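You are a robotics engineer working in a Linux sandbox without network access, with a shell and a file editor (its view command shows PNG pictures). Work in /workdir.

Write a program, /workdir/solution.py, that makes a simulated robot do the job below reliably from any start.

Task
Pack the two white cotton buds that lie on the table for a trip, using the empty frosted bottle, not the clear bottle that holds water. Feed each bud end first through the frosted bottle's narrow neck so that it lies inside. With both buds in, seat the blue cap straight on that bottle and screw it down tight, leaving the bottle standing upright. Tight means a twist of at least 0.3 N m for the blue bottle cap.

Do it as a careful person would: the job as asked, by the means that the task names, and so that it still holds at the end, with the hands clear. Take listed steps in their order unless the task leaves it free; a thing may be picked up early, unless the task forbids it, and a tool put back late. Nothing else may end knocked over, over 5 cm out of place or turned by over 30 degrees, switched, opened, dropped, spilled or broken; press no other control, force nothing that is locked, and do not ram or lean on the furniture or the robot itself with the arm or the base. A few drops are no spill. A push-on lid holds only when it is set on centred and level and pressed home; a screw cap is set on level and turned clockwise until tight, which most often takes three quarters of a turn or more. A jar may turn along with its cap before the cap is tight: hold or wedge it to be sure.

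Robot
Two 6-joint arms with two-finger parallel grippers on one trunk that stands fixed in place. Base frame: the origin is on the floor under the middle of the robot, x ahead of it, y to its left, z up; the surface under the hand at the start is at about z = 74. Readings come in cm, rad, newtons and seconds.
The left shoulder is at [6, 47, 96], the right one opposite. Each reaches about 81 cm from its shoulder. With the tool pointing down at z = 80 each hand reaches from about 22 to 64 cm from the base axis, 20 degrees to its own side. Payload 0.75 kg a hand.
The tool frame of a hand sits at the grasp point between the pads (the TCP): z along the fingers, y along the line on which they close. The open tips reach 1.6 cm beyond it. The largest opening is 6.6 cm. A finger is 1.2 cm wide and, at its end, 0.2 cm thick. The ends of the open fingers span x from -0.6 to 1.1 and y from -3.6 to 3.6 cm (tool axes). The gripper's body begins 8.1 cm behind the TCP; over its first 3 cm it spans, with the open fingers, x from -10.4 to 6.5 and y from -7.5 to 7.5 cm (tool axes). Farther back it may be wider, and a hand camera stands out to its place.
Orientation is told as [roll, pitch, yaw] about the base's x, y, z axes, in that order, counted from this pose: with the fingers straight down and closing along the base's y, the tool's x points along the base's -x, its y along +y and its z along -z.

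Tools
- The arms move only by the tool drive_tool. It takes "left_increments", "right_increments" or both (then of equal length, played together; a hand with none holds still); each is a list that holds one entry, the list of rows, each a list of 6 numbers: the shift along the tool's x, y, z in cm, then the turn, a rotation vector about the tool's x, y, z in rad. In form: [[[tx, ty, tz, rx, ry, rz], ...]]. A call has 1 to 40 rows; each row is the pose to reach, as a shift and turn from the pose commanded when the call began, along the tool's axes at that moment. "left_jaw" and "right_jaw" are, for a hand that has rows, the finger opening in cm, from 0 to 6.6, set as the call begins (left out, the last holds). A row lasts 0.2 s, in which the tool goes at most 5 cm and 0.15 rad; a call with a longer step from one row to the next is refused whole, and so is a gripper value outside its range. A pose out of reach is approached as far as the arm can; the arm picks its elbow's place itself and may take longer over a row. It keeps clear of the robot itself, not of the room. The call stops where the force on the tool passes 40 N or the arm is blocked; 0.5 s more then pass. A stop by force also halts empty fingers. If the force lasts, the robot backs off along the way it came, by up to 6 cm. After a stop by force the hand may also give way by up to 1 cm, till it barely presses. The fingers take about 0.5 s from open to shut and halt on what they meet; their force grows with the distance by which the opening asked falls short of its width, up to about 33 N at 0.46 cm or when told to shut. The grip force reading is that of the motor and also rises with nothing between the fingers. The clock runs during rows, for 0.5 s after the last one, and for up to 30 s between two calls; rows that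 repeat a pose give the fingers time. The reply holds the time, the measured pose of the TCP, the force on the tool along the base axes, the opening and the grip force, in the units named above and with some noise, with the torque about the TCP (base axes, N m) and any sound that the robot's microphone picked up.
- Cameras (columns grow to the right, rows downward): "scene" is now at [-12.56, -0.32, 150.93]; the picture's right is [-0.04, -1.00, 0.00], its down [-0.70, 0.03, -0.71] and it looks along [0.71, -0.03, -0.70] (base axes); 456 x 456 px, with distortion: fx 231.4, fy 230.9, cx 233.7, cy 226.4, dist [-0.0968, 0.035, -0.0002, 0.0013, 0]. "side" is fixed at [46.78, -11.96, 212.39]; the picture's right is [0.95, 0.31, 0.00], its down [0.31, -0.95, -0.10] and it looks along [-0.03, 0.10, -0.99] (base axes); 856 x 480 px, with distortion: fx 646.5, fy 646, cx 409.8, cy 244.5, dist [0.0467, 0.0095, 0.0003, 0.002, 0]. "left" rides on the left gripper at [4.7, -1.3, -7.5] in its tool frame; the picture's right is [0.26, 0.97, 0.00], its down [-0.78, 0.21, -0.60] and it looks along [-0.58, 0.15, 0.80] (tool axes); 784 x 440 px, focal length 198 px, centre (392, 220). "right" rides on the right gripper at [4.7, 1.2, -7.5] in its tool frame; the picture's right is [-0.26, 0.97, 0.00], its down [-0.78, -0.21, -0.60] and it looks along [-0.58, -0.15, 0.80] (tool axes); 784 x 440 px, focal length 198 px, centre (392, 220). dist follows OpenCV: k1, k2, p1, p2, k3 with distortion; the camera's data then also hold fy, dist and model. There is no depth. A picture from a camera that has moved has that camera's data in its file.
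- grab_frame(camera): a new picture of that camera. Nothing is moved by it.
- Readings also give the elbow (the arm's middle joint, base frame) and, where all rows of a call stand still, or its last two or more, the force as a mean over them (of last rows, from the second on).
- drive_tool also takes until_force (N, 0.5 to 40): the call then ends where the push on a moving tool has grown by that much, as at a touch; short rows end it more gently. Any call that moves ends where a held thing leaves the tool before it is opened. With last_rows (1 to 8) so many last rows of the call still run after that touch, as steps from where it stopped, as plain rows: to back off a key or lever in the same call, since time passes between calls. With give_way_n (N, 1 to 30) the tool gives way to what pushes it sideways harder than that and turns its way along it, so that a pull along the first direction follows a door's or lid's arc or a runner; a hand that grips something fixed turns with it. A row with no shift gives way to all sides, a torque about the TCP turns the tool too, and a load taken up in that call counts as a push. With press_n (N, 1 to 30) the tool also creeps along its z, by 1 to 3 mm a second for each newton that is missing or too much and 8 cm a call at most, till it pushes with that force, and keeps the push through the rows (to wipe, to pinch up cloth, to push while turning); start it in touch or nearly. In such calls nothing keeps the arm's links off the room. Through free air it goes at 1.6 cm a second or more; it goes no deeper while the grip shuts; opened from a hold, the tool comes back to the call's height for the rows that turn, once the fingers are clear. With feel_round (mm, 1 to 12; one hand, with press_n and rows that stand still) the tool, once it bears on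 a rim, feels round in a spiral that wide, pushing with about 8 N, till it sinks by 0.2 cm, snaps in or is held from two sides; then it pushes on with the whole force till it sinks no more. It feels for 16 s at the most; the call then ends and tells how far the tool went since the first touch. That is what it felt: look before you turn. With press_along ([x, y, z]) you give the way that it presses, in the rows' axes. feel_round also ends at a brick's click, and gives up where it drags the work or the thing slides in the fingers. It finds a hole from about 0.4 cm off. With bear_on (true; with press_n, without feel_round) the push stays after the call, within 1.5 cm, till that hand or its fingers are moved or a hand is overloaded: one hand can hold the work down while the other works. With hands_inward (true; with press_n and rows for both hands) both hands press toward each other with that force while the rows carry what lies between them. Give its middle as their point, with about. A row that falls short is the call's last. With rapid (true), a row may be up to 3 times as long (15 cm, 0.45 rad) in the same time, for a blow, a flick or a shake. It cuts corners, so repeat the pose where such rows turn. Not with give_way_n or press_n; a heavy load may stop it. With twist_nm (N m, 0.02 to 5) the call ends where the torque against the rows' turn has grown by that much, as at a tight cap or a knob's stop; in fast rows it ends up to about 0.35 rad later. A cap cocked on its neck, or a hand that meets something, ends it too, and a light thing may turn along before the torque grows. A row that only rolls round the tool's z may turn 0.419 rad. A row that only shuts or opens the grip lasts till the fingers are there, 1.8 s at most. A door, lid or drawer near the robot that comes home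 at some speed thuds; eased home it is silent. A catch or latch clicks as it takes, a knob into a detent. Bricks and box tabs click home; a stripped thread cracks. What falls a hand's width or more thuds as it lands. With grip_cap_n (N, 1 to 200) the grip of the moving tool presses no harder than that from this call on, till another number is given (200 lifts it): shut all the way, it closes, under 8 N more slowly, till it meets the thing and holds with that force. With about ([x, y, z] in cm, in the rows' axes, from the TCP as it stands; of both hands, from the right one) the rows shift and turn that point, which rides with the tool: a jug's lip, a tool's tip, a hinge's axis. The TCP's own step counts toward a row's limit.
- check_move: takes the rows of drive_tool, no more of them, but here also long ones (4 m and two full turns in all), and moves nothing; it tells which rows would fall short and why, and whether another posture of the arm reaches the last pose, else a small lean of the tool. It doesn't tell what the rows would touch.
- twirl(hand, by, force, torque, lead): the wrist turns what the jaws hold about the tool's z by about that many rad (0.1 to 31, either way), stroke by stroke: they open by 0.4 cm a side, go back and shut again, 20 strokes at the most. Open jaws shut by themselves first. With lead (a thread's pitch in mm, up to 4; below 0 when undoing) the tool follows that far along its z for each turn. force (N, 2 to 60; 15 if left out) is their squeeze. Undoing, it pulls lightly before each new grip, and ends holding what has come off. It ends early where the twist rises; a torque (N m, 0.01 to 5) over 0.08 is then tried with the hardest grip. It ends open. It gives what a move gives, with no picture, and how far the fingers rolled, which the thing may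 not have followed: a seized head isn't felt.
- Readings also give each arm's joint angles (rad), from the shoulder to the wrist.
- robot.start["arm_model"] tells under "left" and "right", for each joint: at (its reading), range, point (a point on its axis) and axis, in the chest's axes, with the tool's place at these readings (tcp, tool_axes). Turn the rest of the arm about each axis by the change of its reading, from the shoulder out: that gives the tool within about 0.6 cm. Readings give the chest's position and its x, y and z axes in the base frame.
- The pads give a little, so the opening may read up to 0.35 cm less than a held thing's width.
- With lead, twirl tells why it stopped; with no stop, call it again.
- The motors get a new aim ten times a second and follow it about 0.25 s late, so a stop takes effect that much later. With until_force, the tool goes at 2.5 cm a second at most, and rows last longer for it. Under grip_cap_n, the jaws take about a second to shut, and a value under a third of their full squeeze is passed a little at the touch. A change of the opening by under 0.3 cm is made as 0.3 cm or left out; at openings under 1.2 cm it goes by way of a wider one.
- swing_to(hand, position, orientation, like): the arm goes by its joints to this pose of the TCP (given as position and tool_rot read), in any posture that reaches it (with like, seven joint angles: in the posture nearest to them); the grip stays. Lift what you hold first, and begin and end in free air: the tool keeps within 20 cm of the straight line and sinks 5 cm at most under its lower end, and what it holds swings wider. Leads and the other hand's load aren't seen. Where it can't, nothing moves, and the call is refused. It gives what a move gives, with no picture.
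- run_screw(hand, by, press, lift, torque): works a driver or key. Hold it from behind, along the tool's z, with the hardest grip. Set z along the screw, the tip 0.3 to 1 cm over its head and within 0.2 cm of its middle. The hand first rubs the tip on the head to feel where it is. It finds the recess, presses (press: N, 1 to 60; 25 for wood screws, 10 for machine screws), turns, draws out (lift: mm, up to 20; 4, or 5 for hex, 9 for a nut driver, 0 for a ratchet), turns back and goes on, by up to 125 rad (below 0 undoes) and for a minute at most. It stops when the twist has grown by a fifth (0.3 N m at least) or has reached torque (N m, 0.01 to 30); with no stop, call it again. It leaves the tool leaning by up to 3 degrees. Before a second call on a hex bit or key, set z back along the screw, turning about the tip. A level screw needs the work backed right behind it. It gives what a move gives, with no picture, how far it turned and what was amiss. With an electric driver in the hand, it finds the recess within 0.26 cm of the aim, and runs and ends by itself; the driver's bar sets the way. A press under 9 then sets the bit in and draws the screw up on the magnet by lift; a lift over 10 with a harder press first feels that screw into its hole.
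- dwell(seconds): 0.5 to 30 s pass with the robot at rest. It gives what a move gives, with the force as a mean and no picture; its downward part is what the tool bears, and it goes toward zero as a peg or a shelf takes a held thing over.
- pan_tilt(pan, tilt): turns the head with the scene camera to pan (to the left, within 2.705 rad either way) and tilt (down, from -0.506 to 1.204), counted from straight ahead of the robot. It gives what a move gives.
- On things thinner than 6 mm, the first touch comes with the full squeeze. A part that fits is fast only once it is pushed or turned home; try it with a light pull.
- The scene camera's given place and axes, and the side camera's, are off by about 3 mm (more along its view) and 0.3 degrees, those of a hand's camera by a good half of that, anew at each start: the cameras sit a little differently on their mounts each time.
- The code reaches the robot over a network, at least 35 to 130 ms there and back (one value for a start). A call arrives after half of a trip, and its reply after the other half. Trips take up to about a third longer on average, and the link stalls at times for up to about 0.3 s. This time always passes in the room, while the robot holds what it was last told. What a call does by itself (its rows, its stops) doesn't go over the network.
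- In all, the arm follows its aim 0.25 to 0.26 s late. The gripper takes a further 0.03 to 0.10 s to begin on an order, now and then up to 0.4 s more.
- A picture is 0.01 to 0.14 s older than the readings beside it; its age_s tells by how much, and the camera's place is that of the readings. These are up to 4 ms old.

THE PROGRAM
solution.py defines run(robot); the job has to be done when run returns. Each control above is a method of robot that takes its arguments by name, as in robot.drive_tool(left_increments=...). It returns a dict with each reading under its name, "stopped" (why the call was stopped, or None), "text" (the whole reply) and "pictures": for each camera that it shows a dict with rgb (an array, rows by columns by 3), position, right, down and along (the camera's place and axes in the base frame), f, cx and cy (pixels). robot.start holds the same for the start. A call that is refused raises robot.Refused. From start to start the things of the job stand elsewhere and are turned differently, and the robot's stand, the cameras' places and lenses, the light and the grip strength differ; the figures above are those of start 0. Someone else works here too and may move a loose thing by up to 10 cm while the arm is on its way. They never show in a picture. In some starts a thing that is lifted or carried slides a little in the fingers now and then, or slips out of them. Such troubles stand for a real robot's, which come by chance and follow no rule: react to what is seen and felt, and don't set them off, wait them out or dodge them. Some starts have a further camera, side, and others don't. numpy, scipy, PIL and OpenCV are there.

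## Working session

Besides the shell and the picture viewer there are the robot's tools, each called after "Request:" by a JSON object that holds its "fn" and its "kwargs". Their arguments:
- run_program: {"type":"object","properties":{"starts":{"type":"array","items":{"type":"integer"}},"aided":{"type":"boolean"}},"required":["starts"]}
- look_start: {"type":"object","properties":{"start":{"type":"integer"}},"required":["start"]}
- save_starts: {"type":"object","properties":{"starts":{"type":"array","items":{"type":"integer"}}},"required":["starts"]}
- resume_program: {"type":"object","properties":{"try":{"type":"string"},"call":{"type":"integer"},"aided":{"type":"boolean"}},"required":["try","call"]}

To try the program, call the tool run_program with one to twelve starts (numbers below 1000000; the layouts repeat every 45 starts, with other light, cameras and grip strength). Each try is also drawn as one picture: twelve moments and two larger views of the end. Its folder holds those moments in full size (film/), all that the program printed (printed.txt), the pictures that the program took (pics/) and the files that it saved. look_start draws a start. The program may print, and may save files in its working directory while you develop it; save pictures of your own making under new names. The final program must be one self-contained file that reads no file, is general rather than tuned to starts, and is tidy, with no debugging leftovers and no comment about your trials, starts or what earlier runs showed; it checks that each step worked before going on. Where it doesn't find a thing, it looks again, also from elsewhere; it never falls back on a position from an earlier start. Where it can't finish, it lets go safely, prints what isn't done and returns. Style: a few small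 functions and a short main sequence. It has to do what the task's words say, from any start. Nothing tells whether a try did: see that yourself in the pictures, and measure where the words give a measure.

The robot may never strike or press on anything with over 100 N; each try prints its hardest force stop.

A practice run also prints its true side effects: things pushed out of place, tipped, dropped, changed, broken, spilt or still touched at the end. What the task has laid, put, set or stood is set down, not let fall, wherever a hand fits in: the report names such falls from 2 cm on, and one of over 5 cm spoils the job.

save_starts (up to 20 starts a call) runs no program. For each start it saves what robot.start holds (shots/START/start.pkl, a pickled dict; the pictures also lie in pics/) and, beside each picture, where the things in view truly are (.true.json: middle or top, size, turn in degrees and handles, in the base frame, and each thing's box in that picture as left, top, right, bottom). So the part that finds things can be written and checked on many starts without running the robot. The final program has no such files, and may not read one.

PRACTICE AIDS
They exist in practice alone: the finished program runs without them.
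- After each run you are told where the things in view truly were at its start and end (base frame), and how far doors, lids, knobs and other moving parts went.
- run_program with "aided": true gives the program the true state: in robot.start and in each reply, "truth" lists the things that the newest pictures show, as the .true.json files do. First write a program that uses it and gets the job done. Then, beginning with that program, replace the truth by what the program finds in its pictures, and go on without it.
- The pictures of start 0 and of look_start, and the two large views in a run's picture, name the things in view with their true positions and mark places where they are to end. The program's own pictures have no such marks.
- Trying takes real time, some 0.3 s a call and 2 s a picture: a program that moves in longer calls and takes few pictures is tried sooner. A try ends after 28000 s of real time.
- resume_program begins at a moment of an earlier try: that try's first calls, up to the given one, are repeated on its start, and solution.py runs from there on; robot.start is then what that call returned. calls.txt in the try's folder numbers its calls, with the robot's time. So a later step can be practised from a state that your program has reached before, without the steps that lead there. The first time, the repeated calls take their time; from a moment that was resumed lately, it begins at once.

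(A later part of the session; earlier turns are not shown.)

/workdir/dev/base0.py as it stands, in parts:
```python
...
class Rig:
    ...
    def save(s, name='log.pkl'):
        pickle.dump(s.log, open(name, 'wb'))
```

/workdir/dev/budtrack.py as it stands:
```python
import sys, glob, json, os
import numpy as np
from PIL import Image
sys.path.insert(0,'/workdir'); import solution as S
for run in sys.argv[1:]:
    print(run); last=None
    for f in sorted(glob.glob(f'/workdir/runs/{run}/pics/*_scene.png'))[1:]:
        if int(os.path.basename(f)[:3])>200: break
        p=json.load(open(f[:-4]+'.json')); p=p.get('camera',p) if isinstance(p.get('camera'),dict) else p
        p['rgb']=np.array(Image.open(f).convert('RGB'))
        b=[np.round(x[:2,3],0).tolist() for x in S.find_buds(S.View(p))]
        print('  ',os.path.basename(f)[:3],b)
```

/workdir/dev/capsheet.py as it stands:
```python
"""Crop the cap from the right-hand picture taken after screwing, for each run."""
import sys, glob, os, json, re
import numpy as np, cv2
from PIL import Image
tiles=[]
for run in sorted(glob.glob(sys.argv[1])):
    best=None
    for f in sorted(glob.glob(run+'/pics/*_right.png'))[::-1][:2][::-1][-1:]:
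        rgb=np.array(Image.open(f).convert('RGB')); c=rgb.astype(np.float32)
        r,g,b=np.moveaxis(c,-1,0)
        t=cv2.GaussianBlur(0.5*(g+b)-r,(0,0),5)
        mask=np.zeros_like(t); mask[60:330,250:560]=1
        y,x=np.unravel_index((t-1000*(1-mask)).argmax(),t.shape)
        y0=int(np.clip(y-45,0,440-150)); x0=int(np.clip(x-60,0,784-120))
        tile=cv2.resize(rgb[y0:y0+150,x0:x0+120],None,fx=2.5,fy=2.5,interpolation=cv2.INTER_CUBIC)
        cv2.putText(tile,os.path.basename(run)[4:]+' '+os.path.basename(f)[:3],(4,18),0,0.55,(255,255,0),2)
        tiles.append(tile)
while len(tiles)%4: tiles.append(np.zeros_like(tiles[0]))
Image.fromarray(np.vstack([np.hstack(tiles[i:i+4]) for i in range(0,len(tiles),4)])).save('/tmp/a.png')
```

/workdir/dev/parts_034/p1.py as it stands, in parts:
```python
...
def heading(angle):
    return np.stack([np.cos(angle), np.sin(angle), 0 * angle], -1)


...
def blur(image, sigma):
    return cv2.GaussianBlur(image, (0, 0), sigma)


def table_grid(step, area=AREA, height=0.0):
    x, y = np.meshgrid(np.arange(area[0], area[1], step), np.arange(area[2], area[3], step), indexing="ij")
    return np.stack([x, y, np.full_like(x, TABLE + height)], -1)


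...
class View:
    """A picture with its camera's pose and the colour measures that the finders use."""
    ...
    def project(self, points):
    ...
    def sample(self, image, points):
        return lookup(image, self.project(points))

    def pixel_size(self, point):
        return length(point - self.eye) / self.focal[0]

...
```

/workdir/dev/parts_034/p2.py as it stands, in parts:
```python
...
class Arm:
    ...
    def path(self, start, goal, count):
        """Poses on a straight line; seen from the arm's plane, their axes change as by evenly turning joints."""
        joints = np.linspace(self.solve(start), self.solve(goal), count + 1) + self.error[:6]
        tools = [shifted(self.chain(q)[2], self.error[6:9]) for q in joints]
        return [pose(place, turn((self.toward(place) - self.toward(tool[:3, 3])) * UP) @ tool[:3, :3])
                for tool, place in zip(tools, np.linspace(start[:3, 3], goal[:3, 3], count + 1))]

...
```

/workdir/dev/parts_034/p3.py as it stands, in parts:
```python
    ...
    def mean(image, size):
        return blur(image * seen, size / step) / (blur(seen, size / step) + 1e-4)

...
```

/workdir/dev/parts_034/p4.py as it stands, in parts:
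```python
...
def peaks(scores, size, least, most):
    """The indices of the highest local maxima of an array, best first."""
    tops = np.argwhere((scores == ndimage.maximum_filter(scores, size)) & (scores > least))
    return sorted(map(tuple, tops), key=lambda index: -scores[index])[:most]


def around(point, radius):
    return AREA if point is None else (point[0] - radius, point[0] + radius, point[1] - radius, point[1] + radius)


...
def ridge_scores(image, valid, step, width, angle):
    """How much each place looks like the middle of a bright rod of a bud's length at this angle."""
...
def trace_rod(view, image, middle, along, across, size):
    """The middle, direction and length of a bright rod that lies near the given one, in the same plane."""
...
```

```bash
cd /workdir && cmp solution.py dev/final_034.py && echo same && python dev/capsheet.py 'runs/034_start*' && python -c "
from PIL import Image
im=Image.open('/tmp/a.png'); im.resize((900,844)).save('/tmp/a2.png')"; python dev/budtrack.py 034_start536 034_start537 034_start539 034_start540 034_start541 034_start542 034_start543 034_start545 034_start546 | awk '{ $1=$1; print }' | uniq -f1; ls runs/034_start540/pics | grep png | sed -n '17,50p' | tr '\n' ' '
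```

```text
same
034_start536
005 [[27.0, 17.0], [30.0, 6.0]]
065 [[27.0, 17.0], [30.0, 6.0], [60.0, -11.0]]
068 [[27.0, 17.0], [30.0, 6.0]]
103 [[29.0, 12.0], [30.0, 6.0]]
146 [[30.0, 6.0]]
192 []
034_start537
004 [[26.0, 1.0], [41.0, -7.0]]
110 [[30.0, 9.0], [41.0, -7.0]]
156 [[41.0, -7.0]]
157 [[40.0, -8.0]]
034_start539
005 [[33.0, 11.0], [41.0, 28.0]]
113 [[41.0, 28.0], [27.0, 12.0]]
114 [[27.0, 12.0], [41.0, 28.0]]
165 [[41.0, 28.0]]
034_start540
004 [[53.0, 16.0]]
117 [[45.0, 11.0]]
165 []
034_start541
004 [[55.0, -1.0], [58.0, 8.0]]
064 [[58.0, 8.0], [55.0, -1.0]]
067 [[55.0, -1.0], [58.0, 8.0]]
081 [[55.0, -1.0], [59.0, 9.0]]
136 [[63.0, 2.0], [55.0, -1.0]]
177 [[55.0, -1.0]]
034_start542
004 [[42.0, 11.0]]
050 [[42.0, 11.0], [67.0, 37.0]]
124 [[67.0, 37.0]]
147 []
148 [[67.0, 37.0]]
034_start543
004 [[45.0, -4.0], [32.0, 18.0]]
148 [[32.0, 18.0]]
192 []
034_start545
005 [[50.0, 28.0], [50.0, 19.0]]
064 [[49.0, 28.0], [50.0, 19.0]]
083 [[50.0, 28.0], [50.0, 19.0]]
107 [[55.0, 21.0], [50.0, 19.0]]
108 [[55.0, 22.0], [50.0, 20.0]]
156 [[50.0, 19.0]]
157 [[50.0, 20.0]]
198 []
034_start546
005 [[29.0, 18.0], [40.0, 10.0]]
052 [[30.0, 18.0], [40.0, 10.0]]
110 [[40.0, 10.0], [35.0, 27.0]]
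157 [[35.0, 27.0]]
198 []
048_right.png 050_scene.png 051_scene.png 052_scene.png 053_scene.png 056_right.png 064_scene.png 069_scene.png 083_scene.png 088_left.png 110_left.png 117_scene.png 118_scene.png 123_left.png 139_left.png 147_right.png 152_right.png 155_right.png 158_right.png 165_scene.png 166_scene.png 169_left.png 175_left.png 188_left.png 195_right.png 201_right.png 205_right.png 208_right.png 215_scene.png 216_scene.png 219_right.png 221_scene.png 222_scene.png 223_scene.png 
```

View /tmp/a2.png

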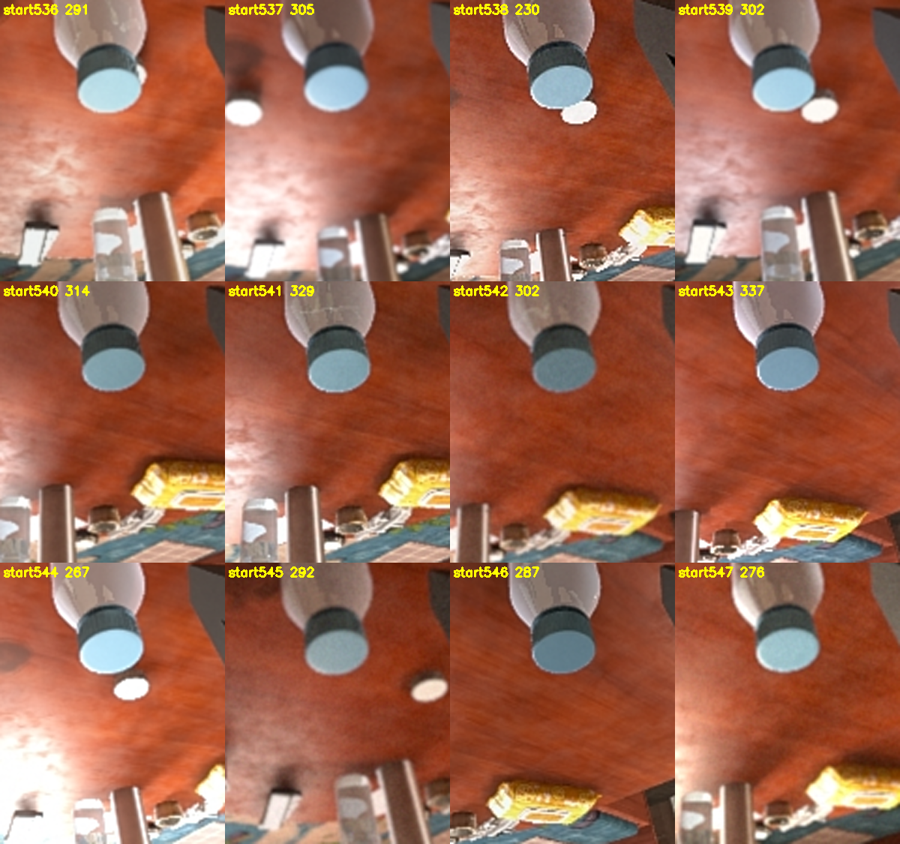

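```bash
cd /workdir && for s in 542 543; do ls runs/034_start$s/pics | grep png | sed -n '22,62p' | sed 's/.png//' | tr '\n' ' '; echo; echo; done
```

```text
057_right 063_scene 066_scene 079_scene 084_left 098_left 106_right 113_right 116_right 124_scene 125_scene 130_left 136_scene 137_scene 142_left 147_scene 148_scene 151_left 157_left 172_left 180_right 184_right 192_right 197_right 200_right 207_scene 208_scene 211_right 213_scene 214_scene 215_scene 219_right 222_right 236_left 242_scene 246_scene 251_right 264_right 268_right 296_right 298_scene 

056_right 062_scene 065_scene 079_scene 084_right 103_right 109_right 124_right 132_left 137_left 141_left 148_scene 149_scene 153_left 170_left 177_right 182_right 186_right 192_scene 193_scene 196_right 198_scene 199_scene 200_scene 204_right 209_scene 210_scene 211_scene 215_right 220_scene 221_scene 224_left 226_scene 227_scene 230_right 235_scene 240_scene 251_scene 252_scene 256_right 259_right 
```

```bash
cd /workdir && python - <<'E'
from PIL import Image
import numpy as np, cv2
sel=[(540,'083_scene'),(540,'110_left'),(540,'117_scene'),(540,'123_left'),
     (542,'124_scene'),(542,'130_left'),(542,'151_left'),(542,'157_left'),
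     (543,'200_scene'),(543,'204_right'),(543,'215_right'),(543,'220_scene')]
tiles=[]
for s,n in sel:
    im=np.array(Image.open(f'runs/034_start{s}/pics/{n}.png').convert('RGB'))
    if 'scene' in n: im=cv2.resize(im[150:290,110:360],(392,220),interpolation=cv2.INTER_CUBIC)
    else: im=cv2.resize(im[20:340,110:680],(392,220),interpolation=cv2.INTER_AREA)
    cv2.putText(im,f'{s} {n}',(4,18),0,0.55,(255,255,0),2)
    tiles.append(im)
Image.fromarray(np.vstack([np.hstack(tiles[i:i+4]) for i in range(0,len(tiles),4)])).save('/tmp/c.png')
E
```

```text
(no output)
```

View /tmp/c.png

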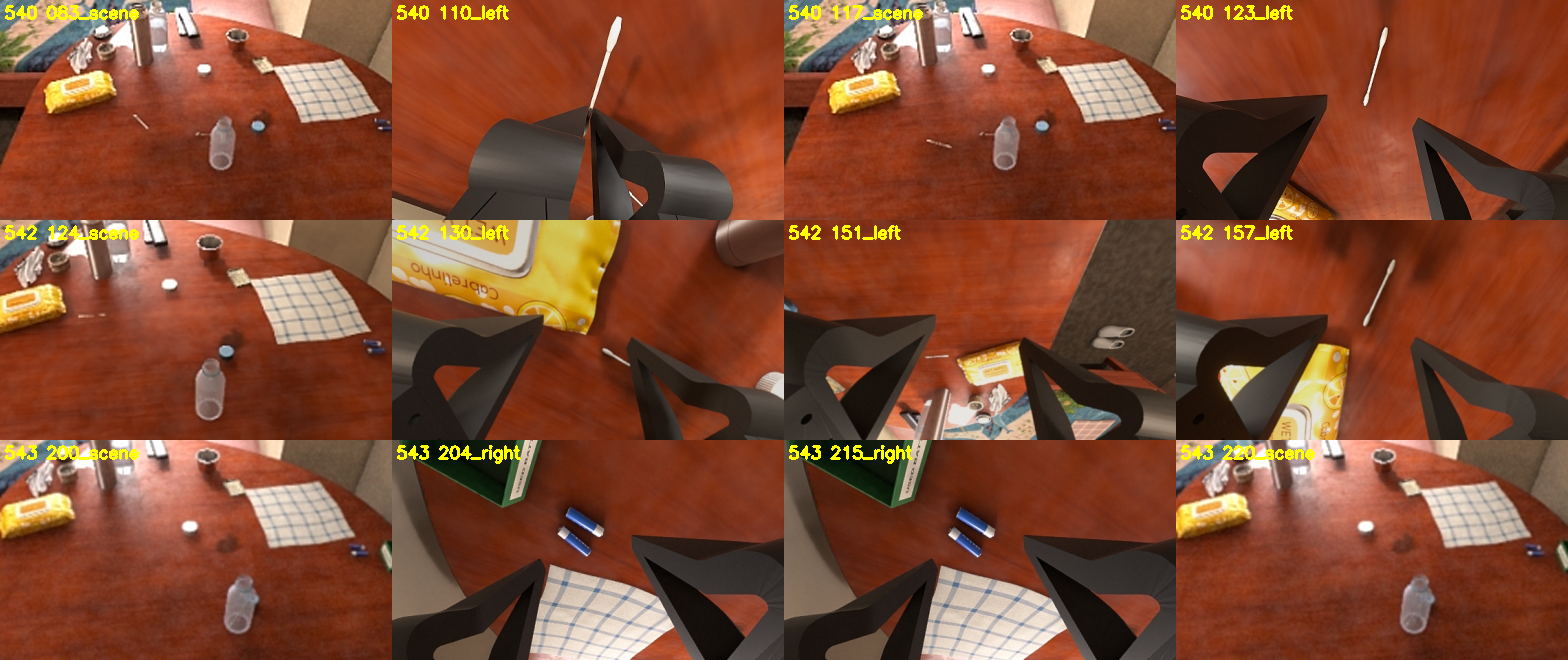

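```bash
cd /workdir && grep -n "def find_buds" -B28 -A42 solution.py | cut -d- -f2- | cut -c1-140
```

```text
    body = np.min([ridge(along, 1.7) for along in (-2.55, -0.85, 0.85, 2.55)], 0)
    beyond = np.maximum(ridge(-5.4, 1.5), ridge(5.4, 1.5)).clip(0)
    beside = np.minimum(*(box(valid, 0, w, 7) for w in (-width - 0.5, width + 0.5)))
    return (body - 0.7 * beyond) * (beside > 0.55)


def trace_rod(view, image, middle, along, across, size):
    """The middle, direction and length of a bright rod that lies near the given one, in the same plane."""
    s = np.arange(-size / 2 - 1.8, size / 2 + 1.8, 0.05)
    t = np.arange(-1, 1.001, 0.05) * max(0.6, 3 * view.pixel_size(middle))
    for _ in range(3):
        strip = view.sample(image, middle + s[:, None, None] * along + t[:, None] * across)
        strip = ndimage.gaussian_filter1d(strip, 2, axis=0)
        ridge = (strip - np.maximum(strip[:, :4].mean(1), strip[:, -4:].mean(1))[:, None]).clip(0)
        strength = ridge.max(1)
        inside = np.flatnonzero(strength > 0.45 * np.median(strength[abs(s) < size / 2]))
        runs = np.split(inside, np.flatnonzero(np.diff(inside) > 8) + 1)
        run = max(runs, key=len)
        if len(run) < 20:
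            break
        weight = (ridge - 0.4 * strength[:, None]).clip(0)[run]
        slope, offset = np.polyfit(s[run], weight @ t / (weight.sum(1) + 1e-9), 1, w=np.sqrt(strength[run]))
        centre = s[run[[0, -1]]].mean()
        middle = middle + centre * along + (offset + slope * centre) * across
        along, across = (along + slope * across) / np.hypot(1, slope), (across - slope * along) / np.hypot(1, slope)
    return middle, along, 0.05 * len(run)


707:def find_buds(view, near=None, radius=13, least=0.24):
    """The poses of the cotton buds on the table, clearest first, with x along them.

    In a coarse picture a bud may be faint, or broken into pieces."""
    step = 0.15
    grid, angles = table_grid(step, around(near, radius + 4), BUD_AXIS), np.arange(48) * np.pi / 48
    seen, width = view.sample(view.open, grid), max(0.7, 2.2 * view.pixel_size(grid.mean((0, 1))))
    image, wood = blur(view.sample(view.white, grid) * seen, 0.8), view.sample(view.wood, grid)
    scores = np.array([ridge_scores(image, np.maximum(wood, 0.7 - seen), step, width, a) for a in angles])
    best, whole, broken, buds = scores.max(0), [], [], []
    for index in peaks(best, 15, 0.15, 6):
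        angle = angles[scores[:, index[0], index[1]].argmax()]
        middle, along, size = trace_rod(view, view.white, grid[index], heading(angle), heading(angle + np.pi / 2), BUD_LENGTH)
        coarse = view.pixel_size(middle) > 0.25
        if abs(size - BUD_LENGTH) < 1.0 and (coarse or best[index] > least):
            whole.append((middle, along))
        elif coarse and size < BUD_LENGTH and best[index] > 0.19:
            broken.append((grid[index], along))
    for middle, along in whole + broken:
        if all(length(middle - bud[:3, 3]) > 2.5 for bud in buds):
            buds.append(pose(middle, turn(bearing(along) * UP)))
    return buds


def thin_changes(view, before):
    """How strongly each pixel shows something thin that was not in the picture before.

    The camera creeps a little, so a colour that was only a pixel away counts less."""
    def thin(old):
        change = (128 + (view.rgb.astype(int) - old) // 2).astype(np.uint8)
        return np.minimum(length(change.astype(np.float32) - cv2.medianBlur(change, 15)) / 30, 0.8)

    low, high = ndimage.minimum_filter(before.rgb, (3, 3, 1)), ndimage.maximum_filter(before.rgb, (3, 3, 1))
    return blur(0.7 * thin(np.clip(view.rgb, low, high)) + 0.3 * thin(before.rgb), 0.7)


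def find_held_bud(view, image, tool, along, axis, play):
    """The free end and the direction, in the tool's frame, of the bud in the fingers.

    The bud is sought up to play rad from along, turned about the given axis of the tool."""
    across = np.cross(np.eye(3)[axis], along)
    across /= length(across)
    angle, offset = (a.reshape(-1, 1) for a in np.meshgrid(np.arange(-play, play, 0.015), np.arange(-2, 2, 0.03) * play))
```

```bash
cd /workdir && cat > /tmp/g.py <<'E'
import sys, json, numpy as np, cv2
from PIL import Image
sys.path.insert(0,'/workdir'); import solution as S
def load(f):
    p=json.load(open(f+'.json')); p['rgb']=np.array(Image.open(f+'.png').convert('RGB')); return S.View(p)
v=load('runs/034_start542/pics/124_scene')
step=0.15
grid, angles = S.table_grid(step, S.around(None, 17), S.BUD_AXIS), np.arange(48) * np.pi / 48
seen, width = v.sample(v.open, grid), max(0.7, 2.2 * v.pixel_size(grid.mean((0, 1))))
image, wood = S.blur(v.sample(v.white, grid) * seen, 0.8), v.sample(v.wood, grid)
scores = np.array([S.ridge_scores(image, np.maximum(wood, 0.7 - seen), step, width, a) for a in angles])
best=scores.max(0)
for index in S.peaks(best, 15, 0.05, 6):
    a=angles[scores[:, index[0], index[1]].argmax()]
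    m,al,size=S.trace_rod(v, v.white, grid[index], S.heading(a), S.heading(a+np.pi/2), S.BUD_LENGTH)
    print(grid[index].round(1), round(float(best[index]),3), round(a,2), m.round(1), round(size,2))
g=S.table_grid(0.05,(54,76,14,48))
im=cv2.remap(np.ascontiguousarray(v.rgb),v.project(g).astype(np.float32),None,cv2.INTER_CUBIC)
Image.fromarray(im[::-1,::-1]).save('/tmp/f.png')
E
python /tmp/g.py
```

```text
[66.8 36.7 74.2] 0.222 0.46 [66.3 36.4 74.2] 4.75
[62.9 26.8 74.2] 0.106 1.7 [62.7 29.3 74.2] 4.55
[62.7 28.4 74.2] 0.106 1.7 [62.7 29.3 74.2] 4.55
[50.4 -8.  74.2] 0.054 1.05 [51.5 -6.  74.2] 4.0
```

View /tmp/f.png

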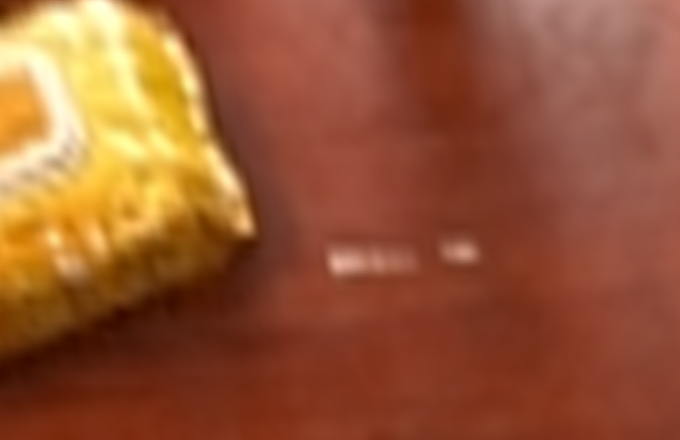

